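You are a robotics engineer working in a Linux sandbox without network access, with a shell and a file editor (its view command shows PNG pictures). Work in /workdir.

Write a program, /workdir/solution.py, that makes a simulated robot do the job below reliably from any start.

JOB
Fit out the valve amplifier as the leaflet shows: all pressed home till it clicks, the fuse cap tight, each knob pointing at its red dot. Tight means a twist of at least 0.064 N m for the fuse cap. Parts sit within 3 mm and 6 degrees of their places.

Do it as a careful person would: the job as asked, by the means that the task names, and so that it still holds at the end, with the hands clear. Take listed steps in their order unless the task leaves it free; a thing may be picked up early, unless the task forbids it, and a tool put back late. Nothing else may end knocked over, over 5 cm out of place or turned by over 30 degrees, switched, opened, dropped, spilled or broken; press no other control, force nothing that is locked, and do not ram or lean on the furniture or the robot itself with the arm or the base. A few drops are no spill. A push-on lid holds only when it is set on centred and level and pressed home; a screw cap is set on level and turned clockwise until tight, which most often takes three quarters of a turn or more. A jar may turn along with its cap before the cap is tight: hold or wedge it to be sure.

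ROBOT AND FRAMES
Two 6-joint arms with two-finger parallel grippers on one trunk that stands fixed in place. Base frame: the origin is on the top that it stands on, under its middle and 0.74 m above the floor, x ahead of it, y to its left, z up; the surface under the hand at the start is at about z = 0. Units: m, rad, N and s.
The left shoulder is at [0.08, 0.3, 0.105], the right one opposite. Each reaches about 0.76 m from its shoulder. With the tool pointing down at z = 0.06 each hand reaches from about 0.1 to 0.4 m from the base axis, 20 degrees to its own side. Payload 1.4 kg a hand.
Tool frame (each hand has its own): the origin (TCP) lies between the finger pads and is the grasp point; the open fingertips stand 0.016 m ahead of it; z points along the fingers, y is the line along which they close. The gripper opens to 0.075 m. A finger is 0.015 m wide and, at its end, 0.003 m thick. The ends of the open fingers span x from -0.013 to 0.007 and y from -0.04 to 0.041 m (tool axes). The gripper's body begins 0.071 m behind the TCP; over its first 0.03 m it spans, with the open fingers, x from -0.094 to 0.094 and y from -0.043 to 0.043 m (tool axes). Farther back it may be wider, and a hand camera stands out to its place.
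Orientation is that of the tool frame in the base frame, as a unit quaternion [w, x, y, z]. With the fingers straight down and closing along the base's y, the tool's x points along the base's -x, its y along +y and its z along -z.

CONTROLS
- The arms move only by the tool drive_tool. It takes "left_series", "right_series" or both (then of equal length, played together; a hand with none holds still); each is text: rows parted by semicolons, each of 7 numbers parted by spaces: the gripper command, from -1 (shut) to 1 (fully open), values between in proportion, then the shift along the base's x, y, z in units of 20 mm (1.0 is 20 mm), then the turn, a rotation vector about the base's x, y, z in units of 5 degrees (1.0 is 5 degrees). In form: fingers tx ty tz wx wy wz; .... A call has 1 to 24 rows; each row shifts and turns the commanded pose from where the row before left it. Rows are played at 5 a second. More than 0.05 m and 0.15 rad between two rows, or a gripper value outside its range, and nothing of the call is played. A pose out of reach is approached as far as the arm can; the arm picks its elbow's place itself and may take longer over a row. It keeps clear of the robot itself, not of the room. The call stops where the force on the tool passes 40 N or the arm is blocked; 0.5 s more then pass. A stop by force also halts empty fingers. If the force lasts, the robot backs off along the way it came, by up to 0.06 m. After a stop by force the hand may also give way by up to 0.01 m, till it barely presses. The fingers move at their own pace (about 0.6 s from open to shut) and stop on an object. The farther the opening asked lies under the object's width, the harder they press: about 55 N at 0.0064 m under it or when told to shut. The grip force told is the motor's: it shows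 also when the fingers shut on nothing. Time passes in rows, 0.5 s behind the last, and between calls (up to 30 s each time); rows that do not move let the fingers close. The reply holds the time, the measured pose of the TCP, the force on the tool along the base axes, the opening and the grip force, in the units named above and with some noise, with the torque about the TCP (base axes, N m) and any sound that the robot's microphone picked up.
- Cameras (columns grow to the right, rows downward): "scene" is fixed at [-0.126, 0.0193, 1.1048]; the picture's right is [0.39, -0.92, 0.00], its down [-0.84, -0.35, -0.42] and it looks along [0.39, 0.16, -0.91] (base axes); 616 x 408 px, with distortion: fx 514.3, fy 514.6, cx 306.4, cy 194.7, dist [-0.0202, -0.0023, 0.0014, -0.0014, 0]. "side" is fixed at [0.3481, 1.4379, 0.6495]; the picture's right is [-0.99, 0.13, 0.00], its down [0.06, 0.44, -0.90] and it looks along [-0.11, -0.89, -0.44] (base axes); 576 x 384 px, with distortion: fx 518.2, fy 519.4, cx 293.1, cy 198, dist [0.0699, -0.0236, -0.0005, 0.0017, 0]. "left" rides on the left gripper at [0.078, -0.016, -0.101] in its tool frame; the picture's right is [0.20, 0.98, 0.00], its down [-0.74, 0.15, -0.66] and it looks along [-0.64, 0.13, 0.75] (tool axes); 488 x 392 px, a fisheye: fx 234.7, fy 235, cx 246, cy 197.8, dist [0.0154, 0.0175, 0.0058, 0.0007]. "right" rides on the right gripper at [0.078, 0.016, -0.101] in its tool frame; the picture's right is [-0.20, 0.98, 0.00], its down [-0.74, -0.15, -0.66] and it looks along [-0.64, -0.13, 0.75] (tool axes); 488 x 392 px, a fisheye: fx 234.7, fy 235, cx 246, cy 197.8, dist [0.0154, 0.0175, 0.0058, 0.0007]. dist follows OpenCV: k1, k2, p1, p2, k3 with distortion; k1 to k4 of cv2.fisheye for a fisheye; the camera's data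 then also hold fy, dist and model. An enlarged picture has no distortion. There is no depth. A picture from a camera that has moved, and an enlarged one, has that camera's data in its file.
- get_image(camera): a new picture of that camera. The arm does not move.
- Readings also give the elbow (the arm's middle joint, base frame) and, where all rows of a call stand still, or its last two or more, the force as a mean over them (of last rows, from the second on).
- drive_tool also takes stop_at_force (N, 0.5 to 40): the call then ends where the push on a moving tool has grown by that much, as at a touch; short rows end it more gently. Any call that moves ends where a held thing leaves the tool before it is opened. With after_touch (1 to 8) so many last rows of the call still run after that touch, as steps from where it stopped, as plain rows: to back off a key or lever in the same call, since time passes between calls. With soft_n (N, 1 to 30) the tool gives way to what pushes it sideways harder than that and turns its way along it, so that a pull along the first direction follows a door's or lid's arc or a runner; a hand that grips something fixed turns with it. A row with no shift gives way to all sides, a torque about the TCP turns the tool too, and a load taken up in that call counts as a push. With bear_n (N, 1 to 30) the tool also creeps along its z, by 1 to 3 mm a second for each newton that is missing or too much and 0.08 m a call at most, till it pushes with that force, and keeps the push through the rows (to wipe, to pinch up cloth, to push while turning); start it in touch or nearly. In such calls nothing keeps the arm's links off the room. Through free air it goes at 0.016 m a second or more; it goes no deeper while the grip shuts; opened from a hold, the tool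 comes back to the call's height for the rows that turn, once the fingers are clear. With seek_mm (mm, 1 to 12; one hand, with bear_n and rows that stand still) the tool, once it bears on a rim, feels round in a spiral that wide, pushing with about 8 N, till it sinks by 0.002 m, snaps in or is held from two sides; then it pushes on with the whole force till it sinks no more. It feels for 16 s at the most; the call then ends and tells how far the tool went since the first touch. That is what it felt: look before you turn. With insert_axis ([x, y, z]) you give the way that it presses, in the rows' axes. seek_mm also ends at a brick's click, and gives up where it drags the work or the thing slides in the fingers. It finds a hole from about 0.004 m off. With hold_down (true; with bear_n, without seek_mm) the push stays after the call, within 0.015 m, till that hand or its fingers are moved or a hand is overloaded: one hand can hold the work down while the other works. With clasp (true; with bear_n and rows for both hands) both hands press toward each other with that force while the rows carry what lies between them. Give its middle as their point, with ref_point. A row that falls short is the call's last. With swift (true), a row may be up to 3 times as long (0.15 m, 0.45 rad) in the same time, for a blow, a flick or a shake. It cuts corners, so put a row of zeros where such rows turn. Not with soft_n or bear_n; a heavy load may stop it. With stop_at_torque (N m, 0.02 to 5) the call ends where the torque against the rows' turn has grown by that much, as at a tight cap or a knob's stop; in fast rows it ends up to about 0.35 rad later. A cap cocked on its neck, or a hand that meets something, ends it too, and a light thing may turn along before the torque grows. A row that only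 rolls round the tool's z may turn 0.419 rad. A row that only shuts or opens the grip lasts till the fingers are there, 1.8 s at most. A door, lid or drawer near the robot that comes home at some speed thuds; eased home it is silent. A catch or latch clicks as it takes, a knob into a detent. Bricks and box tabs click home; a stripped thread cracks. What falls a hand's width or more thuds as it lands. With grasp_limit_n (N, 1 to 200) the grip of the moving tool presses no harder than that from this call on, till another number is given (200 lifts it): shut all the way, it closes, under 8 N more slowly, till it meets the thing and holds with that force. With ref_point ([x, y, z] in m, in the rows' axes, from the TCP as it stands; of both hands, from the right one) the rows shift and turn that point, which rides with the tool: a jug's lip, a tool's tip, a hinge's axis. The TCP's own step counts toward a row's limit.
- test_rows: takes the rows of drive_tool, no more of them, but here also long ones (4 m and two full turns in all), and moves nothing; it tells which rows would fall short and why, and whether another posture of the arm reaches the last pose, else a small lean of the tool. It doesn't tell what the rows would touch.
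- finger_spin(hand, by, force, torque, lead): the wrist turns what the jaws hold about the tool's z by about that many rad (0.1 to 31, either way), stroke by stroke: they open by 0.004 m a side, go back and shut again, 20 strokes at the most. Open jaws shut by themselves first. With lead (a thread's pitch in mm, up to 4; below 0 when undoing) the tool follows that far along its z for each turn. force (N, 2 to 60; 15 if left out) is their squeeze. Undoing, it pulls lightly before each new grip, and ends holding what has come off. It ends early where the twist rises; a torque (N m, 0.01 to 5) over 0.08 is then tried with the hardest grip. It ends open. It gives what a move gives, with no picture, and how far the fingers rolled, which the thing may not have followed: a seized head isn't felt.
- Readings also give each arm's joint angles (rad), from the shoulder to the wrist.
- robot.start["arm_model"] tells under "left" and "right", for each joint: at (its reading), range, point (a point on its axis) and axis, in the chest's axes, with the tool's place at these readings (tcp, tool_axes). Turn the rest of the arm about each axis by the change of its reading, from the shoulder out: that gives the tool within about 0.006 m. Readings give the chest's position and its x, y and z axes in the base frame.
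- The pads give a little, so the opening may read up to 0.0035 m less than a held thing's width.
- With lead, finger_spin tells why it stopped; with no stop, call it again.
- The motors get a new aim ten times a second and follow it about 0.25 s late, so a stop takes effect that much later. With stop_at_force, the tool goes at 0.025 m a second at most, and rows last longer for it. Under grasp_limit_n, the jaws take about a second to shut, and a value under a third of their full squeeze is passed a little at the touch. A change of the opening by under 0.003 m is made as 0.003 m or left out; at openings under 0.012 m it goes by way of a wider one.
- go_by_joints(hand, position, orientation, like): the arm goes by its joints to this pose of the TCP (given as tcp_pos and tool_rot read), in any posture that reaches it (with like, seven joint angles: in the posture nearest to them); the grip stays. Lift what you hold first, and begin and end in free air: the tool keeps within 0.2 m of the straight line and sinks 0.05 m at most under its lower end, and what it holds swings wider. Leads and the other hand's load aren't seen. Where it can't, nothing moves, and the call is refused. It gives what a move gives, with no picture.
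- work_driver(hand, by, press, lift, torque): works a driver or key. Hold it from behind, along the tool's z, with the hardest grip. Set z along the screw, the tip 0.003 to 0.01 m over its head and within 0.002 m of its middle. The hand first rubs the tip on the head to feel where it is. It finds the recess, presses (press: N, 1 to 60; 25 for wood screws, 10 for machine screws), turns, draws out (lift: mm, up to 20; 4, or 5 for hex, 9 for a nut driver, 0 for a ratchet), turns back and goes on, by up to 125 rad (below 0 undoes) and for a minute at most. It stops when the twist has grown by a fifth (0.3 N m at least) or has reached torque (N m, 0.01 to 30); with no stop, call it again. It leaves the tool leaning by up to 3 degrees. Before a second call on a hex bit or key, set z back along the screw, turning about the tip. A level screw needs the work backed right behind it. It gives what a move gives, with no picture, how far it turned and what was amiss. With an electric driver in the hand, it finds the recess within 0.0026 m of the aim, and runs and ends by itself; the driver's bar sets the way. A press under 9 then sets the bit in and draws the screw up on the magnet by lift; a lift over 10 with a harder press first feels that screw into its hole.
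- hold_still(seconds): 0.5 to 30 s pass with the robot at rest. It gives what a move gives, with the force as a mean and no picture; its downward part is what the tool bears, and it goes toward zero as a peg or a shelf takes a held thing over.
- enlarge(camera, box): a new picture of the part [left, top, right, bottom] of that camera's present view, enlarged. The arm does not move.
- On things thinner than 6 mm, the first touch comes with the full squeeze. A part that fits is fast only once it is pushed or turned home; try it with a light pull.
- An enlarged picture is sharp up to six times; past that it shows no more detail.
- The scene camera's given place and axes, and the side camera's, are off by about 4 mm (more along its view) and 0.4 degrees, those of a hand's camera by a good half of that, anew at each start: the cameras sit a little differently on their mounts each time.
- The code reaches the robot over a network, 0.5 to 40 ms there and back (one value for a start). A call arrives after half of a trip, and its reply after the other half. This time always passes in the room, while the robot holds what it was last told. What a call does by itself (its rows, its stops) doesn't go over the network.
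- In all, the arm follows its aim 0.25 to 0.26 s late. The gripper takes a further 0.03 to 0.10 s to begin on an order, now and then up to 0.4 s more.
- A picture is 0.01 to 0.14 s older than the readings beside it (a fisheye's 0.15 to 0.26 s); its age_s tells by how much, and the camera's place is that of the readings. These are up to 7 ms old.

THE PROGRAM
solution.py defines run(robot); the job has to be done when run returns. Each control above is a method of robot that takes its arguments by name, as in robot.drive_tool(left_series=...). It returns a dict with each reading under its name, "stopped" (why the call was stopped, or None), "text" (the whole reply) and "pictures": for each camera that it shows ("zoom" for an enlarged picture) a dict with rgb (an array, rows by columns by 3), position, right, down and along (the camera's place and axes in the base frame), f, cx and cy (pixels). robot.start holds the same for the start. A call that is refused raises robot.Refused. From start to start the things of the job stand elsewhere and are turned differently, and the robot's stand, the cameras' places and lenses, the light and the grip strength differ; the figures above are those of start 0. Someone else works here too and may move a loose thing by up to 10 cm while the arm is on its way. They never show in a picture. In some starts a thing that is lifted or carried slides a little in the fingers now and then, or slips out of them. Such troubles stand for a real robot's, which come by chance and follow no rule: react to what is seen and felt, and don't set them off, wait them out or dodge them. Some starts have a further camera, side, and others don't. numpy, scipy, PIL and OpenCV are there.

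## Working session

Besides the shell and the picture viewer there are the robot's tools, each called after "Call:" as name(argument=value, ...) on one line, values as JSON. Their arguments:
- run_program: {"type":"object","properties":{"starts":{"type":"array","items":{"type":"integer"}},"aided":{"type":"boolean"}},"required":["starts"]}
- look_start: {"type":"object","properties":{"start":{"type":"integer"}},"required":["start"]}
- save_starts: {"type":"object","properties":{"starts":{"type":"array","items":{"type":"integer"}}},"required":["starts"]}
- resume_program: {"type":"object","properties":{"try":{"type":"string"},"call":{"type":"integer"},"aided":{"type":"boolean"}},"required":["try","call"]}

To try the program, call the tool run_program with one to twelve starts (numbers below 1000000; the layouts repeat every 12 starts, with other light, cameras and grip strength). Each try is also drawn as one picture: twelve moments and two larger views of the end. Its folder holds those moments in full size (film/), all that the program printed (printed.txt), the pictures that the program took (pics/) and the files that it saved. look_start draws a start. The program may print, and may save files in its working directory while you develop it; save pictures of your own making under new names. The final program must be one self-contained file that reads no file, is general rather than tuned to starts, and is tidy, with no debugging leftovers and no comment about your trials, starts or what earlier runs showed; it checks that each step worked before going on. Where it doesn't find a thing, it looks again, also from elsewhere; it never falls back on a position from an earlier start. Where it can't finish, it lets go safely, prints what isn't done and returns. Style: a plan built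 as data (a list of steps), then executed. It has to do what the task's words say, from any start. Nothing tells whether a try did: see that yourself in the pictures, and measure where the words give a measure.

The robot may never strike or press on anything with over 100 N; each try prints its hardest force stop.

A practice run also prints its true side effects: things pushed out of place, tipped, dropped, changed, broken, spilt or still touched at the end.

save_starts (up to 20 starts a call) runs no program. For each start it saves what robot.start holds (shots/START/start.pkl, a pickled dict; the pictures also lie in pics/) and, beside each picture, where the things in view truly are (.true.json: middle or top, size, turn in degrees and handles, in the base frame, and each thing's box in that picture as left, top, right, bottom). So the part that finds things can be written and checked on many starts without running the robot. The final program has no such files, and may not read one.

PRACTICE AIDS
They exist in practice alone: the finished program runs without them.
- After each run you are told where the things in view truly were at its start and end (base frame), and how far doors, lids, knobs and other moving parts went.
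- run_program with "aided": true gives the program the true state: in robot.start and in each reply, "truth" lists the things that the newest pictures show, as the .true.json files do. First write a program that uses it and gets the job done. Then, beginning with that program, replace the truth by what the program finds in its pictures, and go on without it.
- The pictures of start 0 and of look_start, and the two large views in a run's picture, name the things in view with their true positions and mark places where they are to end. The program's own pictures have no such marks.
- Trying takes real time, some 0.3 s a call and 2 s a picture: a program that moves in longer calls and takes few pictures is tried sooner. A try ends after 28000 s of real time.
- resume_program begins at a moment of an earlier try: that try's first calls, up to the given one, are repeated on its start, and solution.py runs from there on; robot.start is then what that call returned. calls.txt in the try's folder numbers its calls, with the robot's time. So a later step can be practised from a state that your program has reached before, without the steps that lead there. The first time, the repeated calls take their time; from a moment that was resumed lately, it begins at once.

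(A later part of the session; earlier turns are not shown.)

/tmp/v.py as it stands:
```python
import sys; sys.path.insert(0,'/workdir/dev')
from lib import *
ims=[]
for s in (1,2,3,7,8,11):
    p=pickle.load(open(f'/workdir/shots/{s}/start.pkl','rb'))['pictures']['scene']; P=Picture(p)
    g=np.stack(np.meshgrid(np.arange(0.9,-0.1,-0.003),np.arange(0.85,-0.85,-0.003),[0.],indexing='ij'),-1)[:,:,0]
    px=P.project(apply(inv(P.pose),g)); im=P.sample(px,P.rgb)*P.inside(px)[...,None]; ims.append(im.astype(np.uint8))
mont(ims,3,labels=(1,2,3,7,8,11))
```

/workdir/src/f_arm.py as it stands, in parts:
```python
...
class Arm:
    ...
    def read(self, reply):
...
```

```bash
cd /workdir; cat src/e_kinematics.py src/f_arm.py; cat dev/drop.py dev/x11.py dev/v.py
```

```text
# ---------------------------------------------------------------- the arm's geometry and its reading errors

LINKS = [((0, 0, 0), 2), ((0.02, 0, 0), 1), ((0, 0, 0.264), 1), ((-0.06, 0, 0.245), 1), ((0, 0, 0.074), 0), ((0, 0, 0), 2)]
TCP = np.array([0.044, 0, 0.1664])
LOWEST = np.array([-2.58, -1.536, 0.42, -1.536, -1.536, -2.059])
HIGHEST = np.array([2.58, 2.059, 3.054, 1.536, 1.536, 2.059])
STIFFNESS = np.array([80.0, 80.0, 80.0, 10.0, 10.0, 10.0])


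def chain(base, q):
    """The frames of the six joints and of the tool, for one posture or a stack of them."""
    frames = [frame(p=base)]
    for k, (step, axis) in enumerate(LINKS):
        frames.append(frames[-1] @ frame(turn(axis, q[..., k]), step))
    return frames[1:] + [frames[-1] @ frame(p=TCP)]


def solve(base, T):
    """The joint angles for a tool pose or a stack of them. Out of reach, the elbow is bent the wrong way."""
    R = T[..., :3, :3]
    x, y, z = np.moveaxis(T[..., :3, 3] - R @ TCP - base, -1, 0)
    pan = np.arctan2(y, x)
    L = turn(2, -pan) @ R
    pitch = np.arctan2(L[..., 0, 2], L[..., 2, 2]) % (2 * np.pi)
    r, z = np.hypot(x, y) - 0.02 - 0.074 * np.sin(pitch), z - 0.074 * np.cos(pitch)
    upper, fore = 0.264, np.hypot(0.06, 0.245)
    cosine = (r * r + z * z - upper ** 2 - fore ** 2) / (2 * upper * fore)
    bend = np.arccos(cosine.clip(-1, 1)) - 10 * np.maximum(cosine - 1, 0)
    shoulder = np.arctan2(r, z) - np.arctan2(fore * np.sin(bend), upper + fore * np.cos(bend))
    elbow = bend + np.arctan2(0.06, 0.245)
    return np.stack([pan, shoulder, elbow, pitch - shoulder - elbow, -np.arcsin(L[..., 1, 2].clip(-1, 1)),
                     np.arctan2(L[..., 1, 0], L[..., 1, 1])], -1)


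def slack(q):
    """How far (rad) a posture is from the nearest joint limit."""
    return np.minimum(q - LOWEST, HIGHEST - q).min(-1)


def self_gap(base, q):
    """About how far the hand is from where the controller keeps it off the arm's foot and upper arm and the mast."""
    frames = chain((0, 0, base[2]), q)
    corners = [(-55, 36, -41, 0), (-55, -36, -41, 0), (-10, 36, -41, 0), (-10, -36, -41, 0), (89, 0, -103, -11),
               (0, 24, 16, -14), (0, -24, 16, -14)]
    corners = np.array(corners) * MM
    points = corners[:, :3] @ frames[-1][..., :3, :3].swapaxes(-1, -2) + frames[-1][..., None, :3, 3]
    shoulder, upper = frames[1][..., None, :3, 3], frames[1][..., None, :3, 2]
    gaps = [norm(points - points.clip((0, 0, 0), (0, 0, 0.088))) - 0.093,
            norm(points - points.clip((-0.035, -0.103, 0), (0.029, 0.103, 0.043))) - 0.03,
            norm(np.cross(points - shoulder, upper)) - 0.051,
            norm(points[..., :2] + base[:2]) - 0.057]
    return (np.min(gaps, 0) - corners[:, 3]).min(-1)


def pointing(yaw, lean):
    """The tool's axes with the fingers down and the camera looking along yaw, the fingers leaning that way."""
    return turn(2, yaw) @ turn(1, np.pi - lean)


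def levers(q, point):
    """Each joint's torque under a unit force that pulls a point of the tool downward."""
    frames = chain((0, 0, 0), q)
    point = frames[-1][..., :3, :] @ (*point, 1)
    return -np.stack([np.cross(F[..., :3, axis], point - F[..., :3, 3])[..., 2]
                      for F, (_, axis) in zip(frames, LINKS)], -1)


def pushing(q, force):
    """What to ask of the soft joints for the tool to push down with a force while they stay at q."""
    return q + force * levers(q, (0, 0, 0)) / STIFFNESS


def sag(q, flex):
    """How far each joint gives under the arm's weight, which acts about at the hand."""
    return flex * levers(q, (-0.03, 0, -0.1))


def true_tool(base, q, error):
    """The tool's true pose. The error holds the joints' offsets and flex, the stand's shift and a local rest."""
    offsets, flex, stand, rest = error.reshape(4, 6)
    return frame(p=base) @ nudge(stand) @ chain((0, 0, 0), q + offsets + sag(q, flex))[-1] @ nudge(rest)


def read_posture(base, T, error):
    """The joint readings at which the tool truly has the pose T."""
    offsets, flex, stand, rest = error.reshape(4, 6)
    q = solve((0, 0, 0), inv(frame(p=base) @ nudge(stand)) @ T @ inv(nudge(rest))) - offsets
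    return q - sag(q - sag(q, flex), flex)


class Belief:
    """A Kalman filter over named groups of numbers: each arm's errors and each thing's place."""

    def __init__(self):
        self.mean, self.spread, self.index = np.zeros(0), np.zeros((0, 0)), {}

    def __getitem__(self, name):
        return self.mean[self.index[name]]

    def set(self, name, mean, sizes):
        if name not in self.index:
            self.index[name] = len(self.mean) + np.arange(len(mean))
            self.mean, self.spread = np.pad(self.mean, (0, len(mean))), np.pad(self.spread, (0, len(mean)))
        self.fade(self.index[name], 0.0, sizes)
        self.mean[self.index[name]] = mean

    def fade(self, index, keep, sizes):
        self.mean[index] *= keep
        self.spread[index] *= keep
        self.spread[:, index] *= keep
        self.loosen(index, np.sqrt(1 - keep ** 2) * np.asarray(sizes))

    def loosen(self, index, sizes):
        self.spread[index, index] += np.square(sizes)

    def expect(self, model, names):
        """The pose that a model of these groups predicts, its slope by all numbers, and its spread."""
        values = [self[name] for name in names]
        pose, slope = model(*values), np.zeros((6, len(self.mean)))
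        for k, name in enumerate(names):
            for step, column in zip(1e-6 * np.eye(len(values[k])), self.index[name]):
                slope[:, column] = twist(inv(pose) @ model(*values[:k], values[k] + step, *values[k + 1:])) / 1e-6
        return pose, slope, slope @ self.spread @ slope.T + 1e-10 * np.eye(6)

    def correct(self, model, names, pose, spread):
        """Takes in a pose and its spread, both found with the expected ones as their prior."""
        _, slope, before = self.expect(model, names)
        gain = self.spread @ slope.T @ np.linalg.inv(before)
        for _ in range(3):
            self.mean += gain @ twist(inv(model(*[self[name] for name in names])) @ pose)
        self.spread -= gain @ (before - spread) @ gain.T


# ---------------------------------------------------------------- driving an arm

OPEN = 0.075
RAISED = (0, 1.45, 1.45)
REST_SIZES = np.r_[[1.2 * MM] * 3, [0.5 * DEG] * 3]
ERROR_MEAN = np.r_[np.zeros(6), 0, 0.017, 0.023, 0.008, 0, 0, 0.005, 0, 0.001, 0, -0.9 * DEG, 0, np.zeros(6)]
ERROR_SIZES = np.r_[np.array([0.4, 0.7, 1.3, 1.6, 2.0, 2.0]) * DEG, 0, 0.008, 0.01, 0.01, 0.01, 0,
                    [20 * MM] * 3, [0.5 * DEG] * 3, REST_SIZES]


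def step_between(A, B):
    return np.r_[B[:3, 3] - A[:3, 3], rotvec(B[:3, :3] @ A[:3, :3].T)]


class Arm:
    """One arm. Postures are in joint readings; tool poses are true ones, as far as the belief knows them."""

    def __init__(self, robot, side, belief):
        self.robot, self.side, self.belief = robot, side, belief
        self.sign = 1 if side == "left" else -1
        self.base = np.array([0.06, 0.3 * self.sign, 0.105])
        self.parked = np.array([2.2 * self.sign, -0.05, 1.25, 1.45, 0, 0])
        self.camera, self.mount = Camera(robot, side), camera_mount(side)
        self.mount_spread = spread_of((2.3, 2.3, 4.5), (0.25, 0.25, 0.25))
        self.opening, self.q, self.aimed, self.clicked, self.shunned = OPEN, None, None, False, []
        belief.set(side, ERROR_MEAN, ERROR_SIZES)
        self.read(robot.start)
        self.trust_start()

    def trust_start(self):
        """At the start the TCP's place is read well, though its axes are not."""
        def place(error):
            return frame(p=true_tool(self.base, self.q, error)[:3, 3])
        expected, _, before = self.belief.expect(place, [self.side])
        gain = before @ np.linalg.inv(before + (3 * MM) ** 2 * np.eye(6))
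        step = gain @ twist(inv(expected) @ frame(p=self.reading[:3, 3]))
        self.belief.correct(place, [self.side], expected @ nudge(step), before - gain @ before)

    def read(self, reply):
        w, x, y, z = reply[self.side + "_tool_rot"]
        self.reading = frame(Rotation.from_quat([x, y, z, w]).as_matrix(), reply[self.side + "_tcp_pos"])
        self.width = reply[self.side + "_gripper_width"]
        self.torque = reply[self.side + "_ft_torque"][2]
        for sound in re.findall(r"snap|pop", " ".join(re.findall(r"heard:.*", reply.get("text", "")))):
            self.clicked = sound == "snap"
        before, self.q = self.q, solve(self.base, self.reading)
        if before is not None:
            keep = np.exp(-0.03 - norm(self.q - before) / 0.8)
            self.belief.fade(self.belief.index[self.side][-6:], keep, REST_SIZES)
        return reply

    @property
    def tool(self):
        return self.tool_at(self.q)

    @property
    def eye(self):
        return self.tool @ self.mount

    def tool_at(self, q):
        return true_tool(self.base, q, self.belief[self.side])

    def posture_for(self, tool):
        return read_posture(self.base, tool, self.belief[self.side])

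    def series(self, steps):
        """The rows for steps of (shift, rotation vector) in the base's axes."""
        grip = np.clip(2 * self.opening / OPEN - 1, -1, 1)
        rows = [" ".join(f"{v:.4f}" for v in (grip, *step[:3] / 0.02, *step[3:] / (5 * DEG))) for step in steps]
        return {self.side + "_series": ";".join(rows)}

    def drive(self, steps, **options):
        for k in range(0, len(steps), 24):
            reply = self.read(self.robot.drive_tool(**self.series(steps[k:k + 24]), **options))
            if reply["stopped"]:
                self.aimed = None
                raise Failure(f"the {self.side} arm was stopped: {reply['stopped']}")

    def allows(self, q):
        """Whether the controller lets the hand go to a posture, and a little nearer to the robot's body."""
        if self_gap(self.base, q) > 0.045:
            return True
        high = np.r_[q[0], RAISED, 0, 0]
        poses = list(chain(self.base, np.r_[np.linspace(self.q, high, 10), np.linspace(high, q, 10)[1:]])[-1])
        nearest = min(self.base[:2], np.zeros(2), key=lambda foot: norm(foot - poses[-1][:2, 3]))
        poses.append(shift(*0.007 * unit(nearest - poses[-1][:2, 3]), 0) @ poses[-1])
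        reply = self.robot.test_rows(**self.series([step_between(A, B) for A, B in zip(poses, poses[1:])]))
        return f"{len(poses) - 1} (" not in reply["text"]

    def wait(self, rows=1, **options):
        self.drive(np.zeros((rows, 6)), **options)

    def set_opening(self, opening, **options):
        self.opening = opening
        self.wait(2, **options)

    def follow(self, readings):
        self.aimed = None
        self.drive([step_between(A, B) for A, B in zip([self.reading, *readings], readings)])

    def glide(self, *postures):
        """Goes through the postures, straight in the joints."""
        readings = []
        for a, b in zip([self.q, *postures], postures):
            for count in itertools.count(1):
                poses = chain(self.base, np.linspace(a, b, count + 1))[-1]
                turned = norm(rotvec(poses[1:, :3, :3] @ poses[:-1, :3, :3].transpose(0, 2, 1)))
                if turned.max() < 0.12 and norm(np.diff(poses[:, :3, 3], axis=0)).max() < 0.03:
                    break
            readings += list(poses[1:])
        self.follow(readings)

    def slide(self, tool, pace=0.012):
        """Goes straight to a tool pose."""
        q = self.posture_for(tool)
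        if slack(q) < -0.05:
            raise Failure("a pose is out of reach")
        goal = chain(self.base, q)[-1]
        way, turned = goal[:3, 3] - self.reading[:3, 3], rotvec(goal[:3, :3] @ self.reading[:3, :3].T)
        count = int(max(norm(way) / pace, norm(turned) / 0.08)) + 1
        self.follow([frame(rotmat(turned * k) @ self.reading[:3, :3], self.reading[:3, 3] + way * k)
                     for k in np.arange(1, count + 1) / count])

    def rise(self, height, pace=0.012):
        """Goes straight up by height, or as far as the arm reaches."""
        for share in (1.0, 0.8, 0.6, 0.4, 0.2):
            if slack(self.posture_for(above(self.tool, share * height))) > -0.02:
                return self.slide(above(self.tool, share * height), pace)

    def reach(self, tool, near=0.6 * MM, tries=4):
        """Goes to a tool pose and makes up for the joints' friction. Gives how far off it ends."""
        for _ in range(tries):
            self.slide(tool)
            miss = twist(inv(self.tool) @ tool)
            if norm(miss[:3]) < near and norm(miss[3:]) < near / 0.05:
                break
        return norm(miss[:3])

    def lean(self, tools, force, trim=np.zeros(3)):
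        """Goes through tool poses while pushing straight down: each soft joint is set off as far as it will give."""
        q = self.posture_for(np.array(tools))
        if slack(q).min() < -0.1:
            raise Failure("a pose is out of reach")
        goals = chain(self.base, pushing(q, force))[-1]
        first = step_between(self.reading if self.aimed is None else self.aimed, goals[0]) + np.r_[trim, 0, 0, 0]
        count = int(max(norm(first[:3]) / 0.005, norm(first[3:]) / 0.08)) + 1
        steps = [first / count] * count + [step_between(A, B) for A, B in zip(goals, goals[1:])]
        self.drive(steps + [np.zeros(6)] * 2)
        self.aimed = goals[-1]

    def relax(self):
        """Takes all load off what the hand holds or touches."""
        for _ in range(2):
            self.lean([self.tool], 0)

    def mean_torque(self, count):
        """The torque on the tool about the vertical, as a mean of several readings."""
        readings = []
        for _ in range(count):
            self.wait()
            readings.append(self.torque)
        return np.mean(readings)

    def find_mount(self):
        """Refines where the camera sits on the hand from how it sees the empty fingers."""
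        shape, prior = hand_shape(self.width), inv(self.mount)
        wide = self.camera.wide()
        close = self.camera.close_up(wide, apply(prior, shape.creases[:, 0]))
        carry = carry_spread(self.mount)
        fit = fit_shape([close, wide], shape, prior, carry @ self.mount_spread @ carry.T)
        if fit.share > 0.4:
            self.mount, carry = inv(fit.pose), carry_spread(fit.pose)
            self.mount_spread = carry @ fit.spread @ carry.T + spread_of((0.2, 0.2, 0.2), (0, 0, 0))


# ======== drop harness
RNG=np.random.default_rng(0); ARMED={'on':False}
_drive=Arm.drive
def drive(self,steps,**o):
    if ARMED['on'] and self.opening==0 and len(steps)>=ARMED['min'] and np.any(steps):
        ARMED['on']=False
        k=int(RNG.integers(0,len(steps))); w=self.width; steps=list(steps)+[np.zeros(6)]*4
        head=self.series(steps[max(0,k-20):k])[self.side+'_series']
        if k>20: _drive(self,steps[:k-20])
        self.opening=w+0.008
        tail=self.series(steps[k:k+3])[self.side+'_series']
        self.read(self.robot.drive_tool(**{self.side+'_series':';'.join(x for x in (head,tail) if x)}))
        print('DROP at',(self.tool[:3,3]/MM).round(0),'row',k,'of',len(steps)-4)
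        self.opening=0; self.wait(4); self.aimed=None
        raise Failure('the held thing left the tool (harness)')
    return _drive(self,steps,**o)
Arm.drive=drive
def small(p): return {**{k:v for k,v in p.data.items() if k!='rgb'},'jpg':cv2.imencode('.png',p.rgb)[1]}
def snapshot(job):
    b=job.bench
    nm=lambda p: None if p is None else p.side if isinstance(p,Arm) else p.name
    return dict(belief=(job.belief.mean.copy(),job.belief.spread.copy(),dict(job.belief.index)),
        arms=[dict(q=a.q.copy(),mount=a.mount,width=a.width,opening=a.opening) for a in job.arms],
        bodies=[(x.name,x.rest) for x in b.bodies],parts=[(nm(p.parent),p.pose,p.fitted) for p in b.parts])
# drops once per chosen step, early or in mid carry
SHARE=0.6
_take=Fitter.take; _co=Fitter.carry_out; WANT={'on':False}
def carry_out(self,step):
    global RNG
    if step is PLAN[0]: RNG=np.random.default_rng(int(self.robot.start['pictures']['scene']['rgb'].sum()))
    WANT['on']=step.finish is not None and RNG.random()<(1 if step.kind.low<0 else SHARE); ARMED['on']=False
    return _co(self,step)
Fitter.carry_out=carry_out
_rise=Arm.rise
def rise(self,height,pace=0.012):
    if WANT['on'] and self.opening==0 and pace>0.01:
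        WANT['on']=False
        if RNG.random()<0.35: ARMED.update(on=True,min=1)
        else:
            _rise(self,height,pace); ARMED.update(on=True,min=6); return
    return _rise(self,height,pace)
Arm.rise=rise
"""compact view of a printed.txt:  v.py dir [from_call to_call]"""
import sys,re,os
d=sys.argv[1]; L=open(os.path.join(d,'printed.txt')).read().split('\n')
if len(sys.argv)>2:
    a,b=int(sys.argv[2]),int(sys.argv[3]); n=0
    for l in L:
        m=re.search(r'[@!](\d+)',l)
        if m: n=int(m.group(1))
        if a<=n<=b and not l.startswith('....'): print(re.sub(r'\s+',' ',re.sub(r'\(\[(left|right).*?\]\)','',l))[:170])
    sys.exit()
out=[]; cur=''; mins={}
def flush():
    global cur,mins
    if cur: print(cur,' '.join(f'{k}{v:.2f}' for k,v in mins.items()))
    cur=''; mins={}
f=0; st=0
for l in L:
    s=l.strip()
    if not s or s.startswith('....') or s.startswith('[ '): continue
    m=re.match(r'fit#\d+ (\w+) (.*?) ?@\d+ share ([\d.]+) n (\d+)',s)
    if m:
        gs=m[3]
        if m[1] in('sight','watch'):
            k={'chassis':'C','valve block':'B','parts board':'P'}.get(m[2],'w' if m[1]=='watch' else 's'); mins[k]=min(mins.get(k,1),float(m[3]))
        continue
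    if s.startswith('carry_out'): flush(); cur=re.sub(r'carry_out\((.*?)\) (@\d+).*',r'\1\2:',s); continue
    if s.startswith('take('): m=re.match(r'take\(\[(\w)\w+ .* cost ([\d.]+) lean (\d+) on (\w+)',s); cur+=f' take({m[1]} c{m[2]} l{m[3]}{"" if m[4]=="chassis" else " "+m[4]})'; continue
    if s.startswith('push'):
        f=s.split()[1]
        if 'stir' in s: cur+='~'
        continue
    if 'heard: snap' in s and 'stopped' not in s: cur+=f' snap>{f}'; continue
    if s.startswith('inspect'): cur+=' '+re.sub(r'\s+',' ',s.split('->')[1]); continue
    if s.startswith('gauge'):
        last=gs+s.split('-> ')[1][1:]
        if ' fit' in cur: cur+=' g'+re.sub(r'\s+',' ',last)
        else: cur+=' '+last.split()[0]
        continue
    if s.startswith('mean_torque'): cur+=' %.0f'%(1000*float(s.split('-> ')[1])); continue
    if s.startswith(('watch','choose','vantage','regrip')) and not s.endswith('->'): continue
    if s.startswith('search'): cur+=' ('+' '.join(s.split()[3:5])+')'; continue
    m=re.match(r'(fit|put_down|look_over|hunt|locate|lose|back_off)\((.*?)[,)]',s)
    if m: cur+=' '+m[1]+('' if m[1] in('fit','put_down','back_off') else ':'+m[2].split()[-1]); continue
    flush(); print('   >>',s[:200]); cur='   ...'
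flush()
```

```bash
cd /workdir; cat src/d_models.py; cat dev/hooks.py
```

```text
# ---------------------------------------------------------------- the kit and the hand, in mm

DECK = 56.9
TRAY = 20.0
LEVELS = np.array([0, TRAY, DECK]) * MM
OCTAL_SOCKETS = [(-56, 48), (0, 48), (56, 48)]
NOVAL_SOCKETS = [(-132, -35), (-82, -14)]
SHAFTS = [(-40, -52), (15, -52), (70, -52)]
FUSE_HOLDER = (100, -12)
LAMP = (135, -52)


def chassis_shape():
    s = Shape().prism(rectangle(-169.9, 169.9, -89.8, 89.8), -DECK, -2.4, step=6, foot=False)
    for x, y in OCTAL_SOCKETS:
        s.lathe(x, y, [(15.44, 0), (15.44, 11.05), (10.7, 11.05), (10.7, 0), (0, 0)], smooth=(3,))
    for x, y in NOVAL_SOCKETS:
        s.lathe(x, y, [(16.03, 0), (16.03, 1.7), (11.28, 1.7), (11.28, 11.34), (6.96, 11.34), (6.96, 2.4), (0, 2.4)],
                smooth=(0,))
    for x, y in SHAFTS:
        s.prism(polygon(x, y, 7.14, 6, np.pi / 6), 0, 2.64, step=2.4, foot=False)
        s.lathe(x, y, [(2.8, 2.64), (2.8, 13.7), (0, 13.7)]).ring(x, y + 19.5, 3.02, 0)
    s.lathe(*FUSE_HOLDER, [(10.42, 0), (10.42, 2.67), (6.14, 2.67), (6.14, 20.4), (3.57, 20.4), (3.57, 5)], smooth=(5,))
    s.prism(polygon(*LAMP, 10.15, 6, np.pi / 6), 0, 2.65, step=2.5, foot=False)
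    s.lathe(*LAMP, [(4.7, 2.65), (4.7, 11), (0, 11)])
    for x, y in itertools.product((-160, 160), (5, -80)):
        s.ring(x, y, 2.57, 0.65)
    for x in (-128, 128):
        s.prism(rectangle(x - 34.9, x + 34.9, 35.3, 68.6), 0, 57).box(x - 28, x + 28, 22, 84, 0, 53)
    return s


def tray_shape(half_width, holes):
    s = Shape().prism(rectangle(-half_width, half_width, -90, 90), -TRAY, 0, step=3)
    for x, y, r in holes:
        s.ring(x, y, r, 0)
    return s


def easel_shape():
    """The leaflet's sheet, with its dark view from above, leaning on its stand."""
    def on_sheet(outline):
        return [(x, -96 + 0.523 * up, 14 + 0.852 * up) for x, up in outline]

    sheet, face = on_sheet(rectangle(-210, 210, 0, 297)), np.array([0, -0.852, 0.523])
    s = Shape().hull(sheet + [(x, y, 0) for x in (-210, 210) for y in (-96, 97)])
    for outline, step in ((sheet, 14), (on_sheet(rectangle(36, 164, 11, 77.5)), 4)):
        for a, b in zip(outline, np.roll(outline, 1, 0)):
            s.line(a, b, face, face, step=step)
    return s


def turned_shape(profile, smooth=(), bore=None):
    """A turned body on a flat foot, which may have a bore."""
    s = Shape().lathe(0, 0, [(0, 0), *profile], [k + 1 for k in smooth])
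    return s.ring(0, 0, bore, 0, (0, -1), (0, -1)) if bore else s


def valve_shape(base, glass, plate, mica, levels, getter):
    low, high = levels
    s = turned_shape(base).lathe(0, 0, glass, smooth=range(9), solid=False)
    s.lathe(0, 0, [(plate, low), (plate, high - 0.3)], smooth=(1,)).ring(0, 0, mica, low)
    return s.lathe(0, 0, [(mica, high - 0.3), (mica, high), (0, high)], smooth=(0,)).lathe(0, 0, getter)


def knob_shape():
    s = turned_shape([(13.54, 0), (13.54, 3.2), (11.3, 3.2), (11.1, 15.8), (9.86, 17.7), (0, 17.7)], (3,), 3.2)
    return s.prism(rectangle(-1.12, 1.12, 0, 11.45), 4, 17.85, step=0.8, foot=False, solid=False)


def fuse_shape():
    s = turned_shape([(3.14, 0), (3.14, 6), (2.96, 6)])
    return s.lathe(0, 0, [(2.96, 6), (2.96, 26)], smooth=(0, 1)).lathe(0, 0, [(3.14, 26), (3.14, 32), (0, 32)])


# A kind of part, upright about its foot: its bulk, the TCP's height on it and its width there,
# and the heights at which it can be gripped from the side.
Kind = namedtuple("Kind", "name shape radius low high hold width waists")


def kind(name, shape, sizes, waists):
    return Kind(name, shape, *(np.array(sizes) * MM), np.array(waists) * MM)


OUTPUT = kind("output valve", valve_shape(
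    [(15.7, 0), (15.7, 17.9), (0, 17.9)], [(14.94, 17.9), (14.94, 64.3), (10.7, 72.7), (0, 75.5)],
    7.28, 9.78, (26.85, 56.7), [(13.38, 63.05), (11, 72.15), (0, 72.15)]),
    (15.7, -10, 75.5, 42, 30), (10, 28, 42, 56))
RECTIFIER = kind("rectifier valve", valve_shape(
    [(15.8, 0), (15.8, 17.8), (0, 17.8)], [(14.64, 17.8), (18.65, 47.7), (13.2, 61.2), (13.2, 71.8), (9.3, 79.5), (0, 82)],
    7.3, 9.79, (26.96, 56.6), [(11.63, 71.16), (8.5, 78.05), (0, 78.05)]),
    (18.7, -10, 82, 76.5, 27), (10, 30, 48, 68))
PREAMP = kind("preamp valve", valve_shape(
    [(10.1, 0), (10.1, 2.65), (0, 2.65)], [(10.34, 2), (10.34, 39.5), (6, 45.5), (1.3, 50.3)],
    5.05, 6.76, (10.97, 31.3), [(9.3, 38.07), (5.37, 44), (0, 44)]),
    (10.4, -7, 50.3, 27, 20.7), (9, 21, 33))
SHIELD = kind("valve shield", turned_shape([(13.77, 0), (13.77, 62), (12.53, 64.2), (5.76, 64.2)], (1,), 12.4),
              (13.8, 0, 64.2, 38, 27.5), (10, 32, 52))
FUSE = kind("fuse", fuse_shape(), (3.2, 0, 32, 36, 6.3), (4, 16, 28))
CAP = kind("fuse cap", turned_shape([(10.1, 0), (10.1, 22.85), (8.82, 25.08), (0, 25.08)], (1,), 6.5),
           (10.2, 0, 25.1, 25, 20), (9, 16))
LENS = kind("pilot lens", turned_shape([(8.68, 0), (8.68, 10.2), (6.45, 15.5), (0, 17)], (1,), 5.4),
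            (8.7, 0, 17, 18.5, 17.4), (6, 9))
KNOB = kind("knob", knob_shape(), (11.6, 0, 17.9, 21.5, 22.4), (8, 11))

# A thing that rests on the table: rest leads from its place there to its shape, and a search
# takes it for found at a likeness of clear.
Body = namedtuple("Body", "name shape rest clear")
TABLE = Body("table", Shape().box(-2000, 2000, -2000, 2000, -100, 0).post(0, 0, 45, 0, 900)
             .post(60, 300, 55, 0, 150).post(60, -300, 55, 0, 150), frame(), None)
CHASSIS = Body("chassis", chassis_shape(), shift(0, 0, DECK * MM), 0.22)
BLOCK = Body("valve block", tray_shape(65, [(-35, -60, 11.14), (-35, 60, 11.14), (35, 0, 11.14)]),
             shift(0, 0, TRAY * MM), 0.18)
BOARD = Body("parts board", tray_shape(85, [(0, 0, 4.25)]), shift(0, 0, TRAY * MM), 0.26)
LEAFLET = Body("leaflet", easel_shape(), frame(), 0.4)
STANDS = (CHASSIS, BOARD, BLOCK)
STOCK = ([(OUTPUT, BLOCK, -35, y, 0) for y in (-60, 60)] + [(RECTIFIER, BLOCK, 35, 0, 0)]
         + [(PREAMP, BLOCK, 35, y, 0) for y in (-65, 65)] + [(SHIELD, BOARD, x, 62, 0) for x in (-58, 58)]
         + [(FUSE, BOARD, 0, 0, -12), (CAP, BOARD, 58, 0, 0), (LENS, BOARD, -58, 0, 0)]
         + [(KNOB, BOARD, x, -62, 0) for x in (-58, 0, 58)])

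FINGER = np.array([(16, -6, 5, 3.0), (12, -7.7, 5.8, 3.6), (-15.7, -29, 5.9, 8.4), (-33, -43, 7, 17),
                   (-50, -92, 8, 24), (-70, -92, 8, 24)])


def bulk(part_kind):
    return Shape().post(0, 0, part_kind.radius / MM, part_kind.low / MM, part_kind.high / MM)


def length(part_kind):
    return part_kind.high - part_kind.low


def middle(part_kind):
    return shift(0, 0, (part_kind.low + part_kind.high) / 2)


def tipped(part_kind, tilt):
    """The pose of a part whose top is tipped toward x, as it touches the ground with its middle over the origin."""
    height = length(part_kind) / 2 * abs(np.cos(tilt)) + part_kind.radius * np.sin(tilt)
    return frame(turn(1, tilt), (0, 0, height)) @ inv(middle(part_kind))


def hand_shape(width):
    """The fingers' outline as the hand's camera sees it, and their solids."""
    s = Shape().box(-94, 8, -43, 43, -101, -62)
    for side in (-1, 1):
        def at(x, thick, z):
            return x, side * (width / MM / 2 + thick), z
        front, inner = (1, 0, 0), (0, -side, 0)
        s.line(at(-7.73, 0, 12), at(-39.51, 0, -30), inner, inner, step=2)
        s.line(at(-6, 0, 13.67), at(0, 0, 14.69), inner, inner, step=0.6)
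        s.line(at(5.76, 3.77, 10), at(5.86, 8.4, -15.74), front, front, step=1)
        s.line(at(4.55, 0.4, 16.62), at(4.55, 2.4, 16.62), front, front, step=0.25)
    return s


def hand_solid(width):
    s = Shape().box(-94, 8, -43, 43, -101, -62)
    for side, pair in itertools.product((-1, 1), zip(FINGER, FINGER[1:])):
        s.hull([(x, side * (width / MM / 2 + t), z) for z, back, front, thick in pair
                for x in (back, front) for t in (0, thick)])
    return s


def hand_balls(width):
    """Balls (x, y, z, r; m) that line the hand."""
    balls = [(x, y, z, 6) for x in np.linspace(-88, 2, 7) for y in np.linspace(-37, 37, 6) for z in (-68, -95)]
    balls += [(85, y, -110, 19) for y in (-17, 17)] + [(35, 0, -115, 14), (-44, 0, -125, 32), (-44, 0, -170, 36)]
    for z in (16, 11, 5, -2, -9, -16, -24, -33, -42, -50, -60):
        back, front, thick = (np.interp(-z, -FINGER[:, 0], FINGER[:, k]) for k in (1, 2, 3))
        balls += [(x, side * (width / MM / 2 + t), z, 0) for side in (-1, 1) for t in (0, thick)
                  for x in np.linspace(back, front, 3 + int((front - back) / 14))]
    return np.array(balls) * MM


def skin(part_kind, pose):
    """Points all round a part."""
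    r, levels = part_kind.radius, np.linspace(part_kind.low, part_kind.high, 7)
    return apply(pose, [(r * np.cos(a), r * np.sin(a), z) for a in np.arange(8) * np.pi / 4 for z in levels])


def camera_mount(side):
    k = 1 if side == "left" else -1
    axes = np.c_[(0.2031 * k, 0.9792, 0), (-0.7381, 0.153 * k, -0.657), (-0.6433, 0.1335 * k, 0.7539)]
    return frame(Rotation.from_matrix(axes).as_matrix(), (0.078, -0.0165 * k, -0.1007))



# ======== dev hooks
import pickle, time, os, sys, traceback
np.set_printoptions(precision=2,suppress=True,linewidth=200)
LOG=[]; VERB=True; KEEP=True; T0=time.process_time()
class Spy:
    def __init__(s,robot): s._r=robot; s.start=robot.start; s.Refused=robot.Refused; s.n=0; s.t=0; s.last_truth=[]; s.last=None; s.fmax=0
    def __getattr__(s,name):
        f=getattr(s._r,name)
        def call(**k):
            r=f(**k); s.n+=1; s.t=r.get('time',s.t)
            if name=='drive_tool': s.last=r
            if r.get('truth') and name=='get_image': s.last_truth=r['truth']
            ex=[] if name=='test_rows' else [l for l in r['text'].split('\n') if not l.startswith(('left_','right_','chest','time','left joints','right joints','Picture','picture','stops so far'))]
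            if (ex and name not in('get_image','enlarge')) or r.get('stopped'): print(f'   !{s.n}',name,[e[:170] for e in ex])
            return r
        return call
def tw(T): d=twist(T); return f'{(d[:3]/MM).round(1)} {(d[3:]/DEG).round(1)}'
_fit=fit_shape
def fit_shape(pictures,shape,prior,spread,covers=(),start=None):
    t=time.time(); f=_fit(pictures,shape,prior,spread,covers,start)
    who=sys._getframe(1).f_code.co_name
    if who in ('search','cross_check'): return f
    if KEEP:
        for p in pictures:
            if not hasattr(p,'small'): p.small={**{k:v for k,v in p.data.items() if k!='rgb'},'jpg':cv2.imencode('.jpg',p.rgb,[cv2.IMWRITE_JPEG_QUALITY,95,cv2.IMWRITE_JPEG_SAMPLING_FACTOR,cv2.IMWRITE_JPEG_SAMPLING_FACTOR_444])[1]}
        LOG.append(dict(who=who,pics=[p.small for p in pictures],prior=prior,spread=spread,fit=tuple(f),n=SPY.n,shape={k:(v.astype(np.float32) if k=='creases' else v) for k,v in shape.__dict__.items()},covers=[({**c.__dict__,'creases':None,'walls':None,'shows':None},p,m) for c,p,m in covers],truth=SPY.last_truth))
    else: LOG.append(0)
    body=sys._getframe(1).f_locals.get('body'); part=sys._getframe(1).f_locals.get('part')
    if VERB: print(f'       fit#{len(LOG)-1} {who} {body.name if body else part.kind.name if part else ""} @{SPY.n} share {f.share:.2f} n {f.count} step {tw(inv(prior)@f.pose)}')
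    return f
def save_log():
    if KEEP: pickle.dump(LOG,open('log.pkl','wb'))
def brief(a):
    if isinstance(a,Way): return f'[{a.arm.side} {a.part.kind.name} cost {a.cost:.1f} lean {180-tilt_of(a.grasp)/DEG:.0f} play {(a.play or 0)/MM:.0f}{" endwise" if abs(a.grasp[2,1])>0.7 else ""} on {a.place.parent.name}'+(f' {(a.place.pose[:2,3]/MM).round(0)} t{tilt_of(a.place.pose)/DEG:.0f}' if a.place.parent is TABLE else '')+']'
    if isinstance(a,Part): return a.kind.name
    if isinstance(a,(Body,Kind)): return a.name
    if isinstance(a,Step): return a.label
    if isinstance(a,Arm): return a.side
    if isinstance(a,Guess): return f'score {a.score:.2f}'+(f' at {(a.pose[:3,3]/MM).round(0)} axis {a.pose[:3,2]}' if a.pose is not None else '')
    if isinstance(a,Find): return f'like {a.likeness:.2f} {a.view.camera.name}'+(f' at {((a.view.eye@a.pose)[:3,3]/MM).round(0)} axis {(a.view.eye@a.pose)[:3,2]}' if a.pose is not None else '')
    if isinstance(a,(float,int,bool,np.floating)): return f'{a:.4g}'
    if isinstance(a,tuple) and len(a)==2 and np.ndim(a[0])==0 and np.size(a[1])==6: return f'{int(a[0])} {(a[1][:3]/MM).round(1)} {(a[1][3:]/DEG).round(1)}'
    if isinstance(a,np.ndarray) and a.size<=6: return str(a)
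    return '' if a is None else '.'
def trace(cls,name,depth,before=True,after=None):
    f=getattr(cls,name)
    def g(self,*a,**k):
        head=' '*depth+f'{name}({", ".join(x for x in map(brief,a) if x!=".")}{" "+str({x:brief(y) for x,y in k.items()}) if k else ""})'
        if before: print(head,f'@{SPY.n} t {SPY.t:.0f} cpu {time.process_time()-T0:.0f}')
        r=f(self,*a,**k)
        if after: print(head,'->',after(self,r,*a,**k))
        return r
    g.__name__=name; setattr(cls,name,g)
def rel(job,way):
    P=inv(job.bench.pose_of(way.place))@job.bench.pose_of(way.part)
    return f"{(job.offset(way)/MM).round(1)} tilt {(P[:2,2]/DEG).round(1)} yaw {yaw_of(P)/DEG:.1f}"
def truth_at(job,way):
    T=SPY.last_truth; c=[t for t in T if 'chassis' in t['name']]; out=''
    if c and way.place.parent is CHASSIS:
        C=flat(*c[0]['centre'][:2],c[0]['yaw']*DEG,DECK*MM)@way.place.pose
        for t in T:
            if way.part.kind.name.split()[-1 if way.part.kind in (KNOB,SHIELD,CAP,LENS) else 0] in t['name'] and 'size' in t:
                p=apply(inv(C),t['centre'])/MM
                if norm(p[:2])<20: out+=f" TRUE {p[:2].round(1)} z {t['foot_top_z'][0]/MM-C[2,3]/MM-way.part.kind.low/MM:.0f} tilt {t['tilt']} yaw {wrap(t['yaw']*DEG-yaw_of(C))/DEG:.0f}"
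    return out
res=lambda s,r,*a,**k: brief(r)
for n in ('carry_out',): trace(Fitter,n,0)
for n in ('look_over','fit','put_down','take','back_off','locate','rake'): trace(Fitter,n,1)
for n in ('search','choose','vantage','examine'): trace(Fitter,n,4,False,res)
def true_near(job,part):
    p=job.bench.pose_of(part); c=(p@middle(part.kind))[:3,3]; key=part.kind.name.split()[0 if part.kind.low else -1]
    T=[t for t in SPY.last_truth if key in t['name'] and 'size' in t]
    out=f'{(c/MM).round(1)} tilt {tilt_of(p)/DEG:.0f}'
    if T:
        t=min(T,key=lambda t:norm(t['centre']-c)); out+=f" TRUE off {((t['centre']-c)/MM).round(1)} tilt {t['tilt']}"
    return out
trace(Fitter,'hunt',1,True,lambda s,r,part: true_near(s,part))
trace(Fitter,'see_loose',3,False,lambda s,r,arm,part: true_near(s,part)+f' tips {(apply(arm.tool,(0,0,0.016))/MM).round(1)}')
trace(Bench,'gauge',4,False,res)
trace(Arm,'mean_torque',4,False,res)
trace(Bench,'lose',4)
trace(Fitter,'watch',3,False,lambda s,r,way: rel(s,way)+f' inhand {tw(way.grasp@way.part.pose)} w {way.arm.width/MM:.1f}'+truth_at(s,way))
trace(Fitter,'inspect',3,False,lambda s,r,way: truth_at(s,way))
trace(Fitter,'wrench',1,False,res)
_allows=Arm.allows
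def allows(self,q):
    r=_allows(self,q)
    if not r: print('barred',self.side,q,round(self_gap(self.base,q)/MM))
    return r
Arm.allows=allows
_push=Fitter.push
def push(self,way,force,trim=0.0,stir=0.0):
    r=_push(self,way,force,trim,stir); s=way.arm.side
    print(f'     push {force:g}{" stir %g"%(stir/MM) if stir else ""} @{SPY.n} {rel(self,way)} F {SPY.last.get(s+"_mean force",SPY.last[s+"_contact_force"])}')
    return r
Fitter.push=push
_run=run
def guarded(f):
    def run(robot):
        global SPY
        SPY=Spy(robot)
        try: f(SPY)
        except Exception: print(traceback.format_exc())
        finally: save_log()
        print('END calls',SPY.n,'t',SPY.t,'cpu',round(time.process_time()-T0)); print('.'*900)
    return run
run=guarded(_run)
```

```bash
cd /workdir; for s in 72 74; do echo == $s; python dev/v.py runs/028_start$s | cut -c1-260 | head -90; done
```

```text
== 72
 locate:chassis (0.45 scene) locate:board (0.41 scene) locate:block (0.21 scene) locate:leaflet (0.54 scene) 
rectifier valve@28: look_over:board 0.76 0.74 0.76 0.84 0.84 0.82 0.82 0.79 look_over:block 0.12 lose:valve 0.64 0.46 0.74 0.57 hunt:valve P0.64 B0.43
   >> examine(output valve, [0.18 0.58 0.03]) -> score 0.12 at [155. 599.  21.] axis [1.   0.01 0.02]
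   ... 
   >> examine(output valve, [-0.28  0.73  0.01]) -> score 0.06 at [-275.  696.   56.] axis [-0.15  0.78 -0.6 ]
   ... P0.65
   >> examine(output valve, [-0.03  0.02  0.16]) -> score 0.13 at [-34.  14. 190.] axis [-0.77 -0.39 -0.51]
   ... (0.25 left) B0.50
   >> examine(output valve, [0.14 0.65 0.02]) -> score 0.36 at [108. 632.  17.] axis [ 0.88  0.46 -0.03]
== 74
 locate:chassis (0.46 scene) locate:board (0.42 scene) locate:block (0.29 scene) locate:leaflet (0.55 scene) Traceback (most recent call last):
  File "/workdir/dev/v.py", line 27, in <module>
    if s.startswith('take('): m=re.match(r'take\(\[(\w)\w+ .* cost ([\d.]+) lean (\d+) on (\w+)',s); cur+=f' take({m[1]} c{m[2]} l{m[3]}{"" if m[4]=="chassis" else " "+m[4]})'; continue
                                                                                                                   ~^^^
TypeError: 'NoneType' object is not subscriptable
Traceback (most recent call last):
  File "/workdir/dev/v.py", line 27, in <module>
    if s.startswith('take('): m=re.match(r'take\(\[(\w)\w+ .* cost ([\d.]+) lean (\d+) on (\w+)',s); cur+=f' take({m[1]} c{m[2]} l{m[3]}{"" if m[4]=="chassis" else " "+m[4]})'; continue
                                                                                                                   ~^^^
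TypeError: 'NoneType' object is not subscriptable
```

```bash
cd /workdir; python - <<'E'
s=open('dev/v.py').read()
s=s.replace(r"lean (\d+) on (\w+)",r"lean (\d+) play .*?on (\w+)")
open('dev/v.py','w').write(s)
E
for s in 72; do echo == $s; python dev/v.py runs/028_start$s | cut -c1-230 | head -120; done
```

```text
== 72
 locate:chassis (0.45 scene) locate:board (0.41 scene) locate:block (0.21 scene) locate:leaflet (0.54 scene) 
rectifier valve@28: look_over:board 0.76 0.74 0.76 0.84 0.84 0.82 0.82 0.79 look_over:block 0.12 lose:valve 0.64 0.46 0.74 0.57 hunt:valve P0.64 B0.43
   >> examine(output valve, [0.18 0.58 0.03]) -> score 0.12 at [155. 599.  21.] axis [1.   0.01 0.02]
   ... 
   >> examine(output valve, [-0.28  0.73  0.01]) -> score 0.06 at [-275.  696.   56.] axis [-0.15  0.78 -0.6 ]
   ... P0.65
   >> examine(output valve, [-0.03  0.02  0.16]) -> score 0.13 at [-34.  14. 190.] axis [-0.77 -0.39 -0.51]
   ... (0.25 left) B0.50
   >> examine(output valve, [0.14 0.65 0.02]) -> score 0.36 at [108. 632.  17.] axis [ 0.88  0.46 -0.03]
   ... hunt:valve take(l c0.7 l10) B0.52 s0.58
   >> see_loose(left, rectifier valve) -> [243.9 514.2  56. ] tilt 0 TRUE off [ 1.1  0.8 -0. ] tilt 0 tips [242.5 519.5 173.4]
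   ... B0.54 s0.60
   >> see_loose(left, rectifier valve) -> [244.  514.2  56. ] tilt 0 TRUE off [ 1.   0.8 -0. ] tilt 0 tips [243.7 517.2 120.1]
   ... B0.53 s0.59
   >> see_loose(left, rectifier valve) -> [244.  514.2  56. ] tilt 0 TRUE off [ 1.   0.8 -0. ] tilt 0 tips [245.9 515.6 105.7]
   ... B0.53 s0.58
   >> see_loose(left, rectifier valve) -> [244.1 514.2  56. ] tilt 0 TRUE off [ 0.9  0.8 -0. ] tilt 0 tips [245.6 516.2  82.1]
   ... 
   >> DROP at [242. 514. 130.] row 1 of 2
   ... 
   >> rectifier valve: the held thing left the tool (harness)
   ... back_off lose:valve look_over:block 0.75 0.71 0.67 hunt:valve B0.47
   >> examine(rectifier valve, [0.24 0.51 0.04]) -> score 0.37 at [245. 513.  20.] axis [-0.  0.  1.]
   ... hunt:valve take(l c0.9 l10) B0.54 s0.59
   >> see_loose(left, rectifier valve) -> [244.9 513.4  56.2] tilt 0 TRUE off [ 1.1  0.6 -0.2] tilt 0 tips [248.7 513.3 169.5]
   ... B0.55 s0.58
   >> see_loose(left, rectifier valve) -> [245.  513.4  56. ] tilt 0 TRUE off [1.  0.6 0. ] tilt 0 tips [247.6 513.7 119.8]
   ... B0.58 s0.59
   >> see_loose(left, rectifier valve) -> [245.1 513.5  55.8] tilt 0 TRUE off [0.9 0.5 0.2] tilt 0 tips [248.5 514.1 106.8]
   ... B0.63 s0.56
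   >> see_loose(left, rectifier valve) -> [245.1 513.5  55.8] tilt 0 TRUE off [0.9 0.5 0.2] tilt 0 tips [246.5 514.1  80.7]
   ... fit~~ snap>20 g0.61 [-0. 0.1 0.6] [-0.8 -0. -0. ]  TRUE [0.3 0.5] z -1 tilt 1 yaw -24 C0.68 w0.58
middle output valve@245: take(l c1.7 l10) B0.65 s0.58
   >> see_loose(left, output valve) -> [304.  583.8  52.8] tilt 0 TRUE off [ 1.   1.2 -0.8] tilt 0 tips [304.8 586.6 166.6]
   ... B0.62 s0.60
   >> see_loose(left, output valve) -> [304.  584.1  52.8] tilt 0 TRUE off [ 1.   0.9 -0.8] tilt 0 tips [309.1 590.3 118.2]
   ... B0.58 s0.58
   >> see_loose(left, output valve) -> [304.  584.2  52.8] tilt 0 TRUE off [ 1.   0.8 -0.8] tilt 0 tips [310.8 589.5 103.5]
   ... B0.60 s0.48
   >> see_loose(left, output valve) -> [303.9 584.2  52.8] tilt 0 TRUE off [ 1.1  0.8 -0.8] tilt 0 tips [309.4 589.5  50.6]
   ... fit 
   >> !279 drive_tool ['heard: thud, thud']
   ... 
   >> DROP at [341. 289. 201.] row 19 of 22
   ... 
   >> middle output valve: the held thing left the tool (harness)
   ... back_off lose:valve 
   >> !284 drive_tool ['left hand out of reach, approached as far as the arm can: row 6 (row 6: joint 4 at its end (1 is at the shoulder); short by 0.004 m and 0.0 rad)']
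   ... hunt:valve C0.65
   >> examine(output valve, [0.34 0.29 0.08]) -> score 0.09 at [333. 277.  44.] axis [0.25 0.42 0.87]
   ... C0.63
   >> examine(output valve, [0.43 0.4  0.01]) -> score 0.35 at [461. 431.  17.] axis [-0.63 -0.77 -0.04]
   ... hunt:valve take(l c15.2 l73 valve) B0.71 C0.66 s0.53
   >> see_loose(left, output valve) -> [440.2 405.4  15.1] tilt 91 TRUE off [ 0.8 -0.4 -0.1] tilt 91 tips [430.6 394.  108.1]
   ... B0.00 s0.49
   >> see_loose(left, output valve) -> [440.1 405.4  15.2] tilt 91 TRUE off [ 0.9 -0.4 -0.2] tilt 91 tips [431.  391.4  47.4]
   ... B0.00 s0.48
   >> see_loose(left, output valve) -> [440.  405.8  15.2] tilt 91 TRUE off [ 1.  -0.8 -0.2] tilt 91 tips [429.4 391.1  35.5]
   ... B0.00 s0.49
   >> see_loose(left, output valve) -> [439.9 405.5  15.2] tilt 91 TRUE off [ 1.1 -0.5 -0.2] tilt 91 tips [428.9 392.4   4.8]
   ... put_down take(l c1.6 l10) B0.55 w0.54 s0.56
   >> see_loose(left, output valve) -> [184.2 584.7  52.8] tilt 0 TRUE off [ 0.8  1.3 -0.8] tilt 0 tips [184.7 583.9 168.2]
   ... B0.55 s0.54
   >> see_loose(left, output valve) -> [184.2 584.9  52.8] tilt 0 TRUE off [ 0.8  1.1 -0.8] tilt 0 tips [184.9 588.1 115. ]
   ... B0.57 s0.51
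   >> see_loose(left, output valve) -> [184.1 584.8  52.8] tilt 0 TRUE off [ 0.9  1.2 -0.8] tilt 0 tips [184.5 586.4  98.5]
   ... B0.62 s0.49
   >> see_loose(left, output valve) -> [184.2 584.8  52.8] tilt 0 TRUE off [ 0.8  1.2 -0.8] tilt 0 tips [184.2 587.5  47.3]
   ... fit snap>20 g0.59 [-0.1 -0.1 0.8] [-0. 0.1 -0. ]  TRUE [-0.1 0.4] z 0 tilt 0 yaw 25 C0.71 w0.52
left output valve@440: take(l c11.5 l72 valve) B0.68 s0.55
   >> see_loose(left, output valve) -> [136.5 646.5  15.7] tilt 91 TRUE off [ 0.5  1.5 -0.7] tilt 91 tips [157.4 663.7 102.9]
   ... B0.73 s0.53
   >> see_loose(left, output valve) -> [136.3 646.5  15.9] tilt 91 TRUE off [ 0.7  1.5 -0.9] tilt 91 tips [151.7 657.   50.1]
   ... B0.73 s0.51
   >> see_loose(left, output valve) -> [136.2 646.5  16. ] tilt 91 TRUE off [ 0.8  1.5 -1. ] tilt 91 tips [151.7 656.2  38.4]
   ... B0.80 s0.52
   >> see_loose(left, output valve) -> [136.1 646.4  16.1] tilt 91 TRUE off [ 0.9  1.6 -1.1] tilt 91 tips [152.1 656.   11.6]
   ... put_down 
   >> !473 drive_tool ['heard: thud']
   ... 
   >> DROP at [147. 629. 151.] row 4 of 21
   ... 
   >> left output valve: the held thing left the tool (harness)
   ... back_off lose:valve look_over:block 0.73 0.67 hunt:valve B0.55
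   >> examine(output valve, [0.13 0.63 0.01]) -> score 0.04 at [113. 660.  33.] axis [-0.14  0.82 -0.55]
   ... B0.62
   >> examine(output valve, [0.08 0.72 0.01]) -> score 0.37 at [ 61. 714.  17.] axis [ 0.81  0.59 -0.05]
   ... hunt:valve 
   >> choose() ->
   ... take(l c12.6 l113 table) B0.85 s0.47
   >> see_loose(left, output valve) -> [ 88.  732.7  15.5] tilt 92 TRUE off [ 1.   1.3 -0.5] tilt 92 tips [112.2 748.3 108.2]
   ... s0.51
   >> see_loose(left, output valve) -> [ 87.9 732.7  15.7] tilt 92 TRUE off [ 1.1  1.3 -0.7] tilt 92 tips [107.8 749.   46.3]
   ... s0.50
   >> see_loose(left, output valve) -> [ 87.9 732.7  15.7] tilt 92 TRUE off [ 1.1  1.3 -0.7] tilt 92 tips [109.2 747.6  37.2]
   ... s0.51
   >> see_loose(left, output valve) -> [ 87.5 732.7  15.7] tilt 92 TRUE off [ 1.5  1.3 -0.7] tilt 92 tips [109.5 748.3   4.1]
   ... put_down w0.47
   >> !547 drive_tool ['stopped in row 2 (left hand): the held thing left the tool; the commanded pose is now the measured one']
   ... 
   >> left output valve: the left arm was stopped: stopped in row 2 (left hand): the held thing left the tool; the commanded pose is now the measured one
   ... back_off lose:valve look_over:block 0.70 0.67 hunt:valve B0.55
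   >> examine(output valve, [0.08 0.7  0.01]) -> score 0.36 at [101. 702.  16.] axis [-1.    0.03 -0.04]
   ... hunt:valve take(l c6.1 l68 valve) B0.64 s0.57
   >> see_loose(left, output valve) -> [ 67.9 702.8  16.1] tilt 92 TRUE off [ 2.1  1.2 -1.1] tilt 92 tips [ 49.9 712.1 103.9]
   ... B0.68 s0.56
   >> see_loose(left, output valve) -> [ 67.8 703.   16.7] tilt 92 TRUE off [ 2.2  1.  -1.7] tilt 92 tips [ 61.8 705.6  52.2]
   ... B0.73 s0.56
   >> see_loose(left, output valve) -> [ 68. 703.  17.] tilt 92 TRUE off [ 2.  1. -2.] tilt 92 tips [ 63.1 703.1  38.5]
   ... B0.86 s0.57
   >> see_loose(left, output valve) -> [ 67.6 703.5  17.2] tilt 92 TRUE off [ 2.4  0.5 -2.2] tilt 92 tips [ 63.1 703.5   9.9]
   ... put_down take(l c1.9 l20) B0.56 w0.53 s0.57
   >> see_loose(left, output valve) -> [184.8 584.5  52.8] tilt 0 TRUE off [ 2.2  1.5 -0.8] tilt 0 tips [187.5 587.9 169.5]
   ... B0.57 s0.60
   >> see_loose(left, output valve) -> [184.8 584.6  52.8] tilt 0 TRUE off [ 2.2  1.4 -0.8] tilt 0 tips [184.  588.8 115.1]
   ... B0.59 s0.60
   >> see_loose(left, output valve) -> [184.7 584.6  52.8] tilt 0 TRUE off [ 2.3  1.4 -0.8] tilt 0 tips [186.3 589.2  99.1]
   ... B0.57 s0.54
   >> see_loose(left, output valve) -> [184.7 584.9  52.8] tilt 0 TRUE off [ 2.3  1.1 -0.8] tilt 0 tips [186.  589.4  48.1]
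   ... fit~ C0.72 w0.43
```

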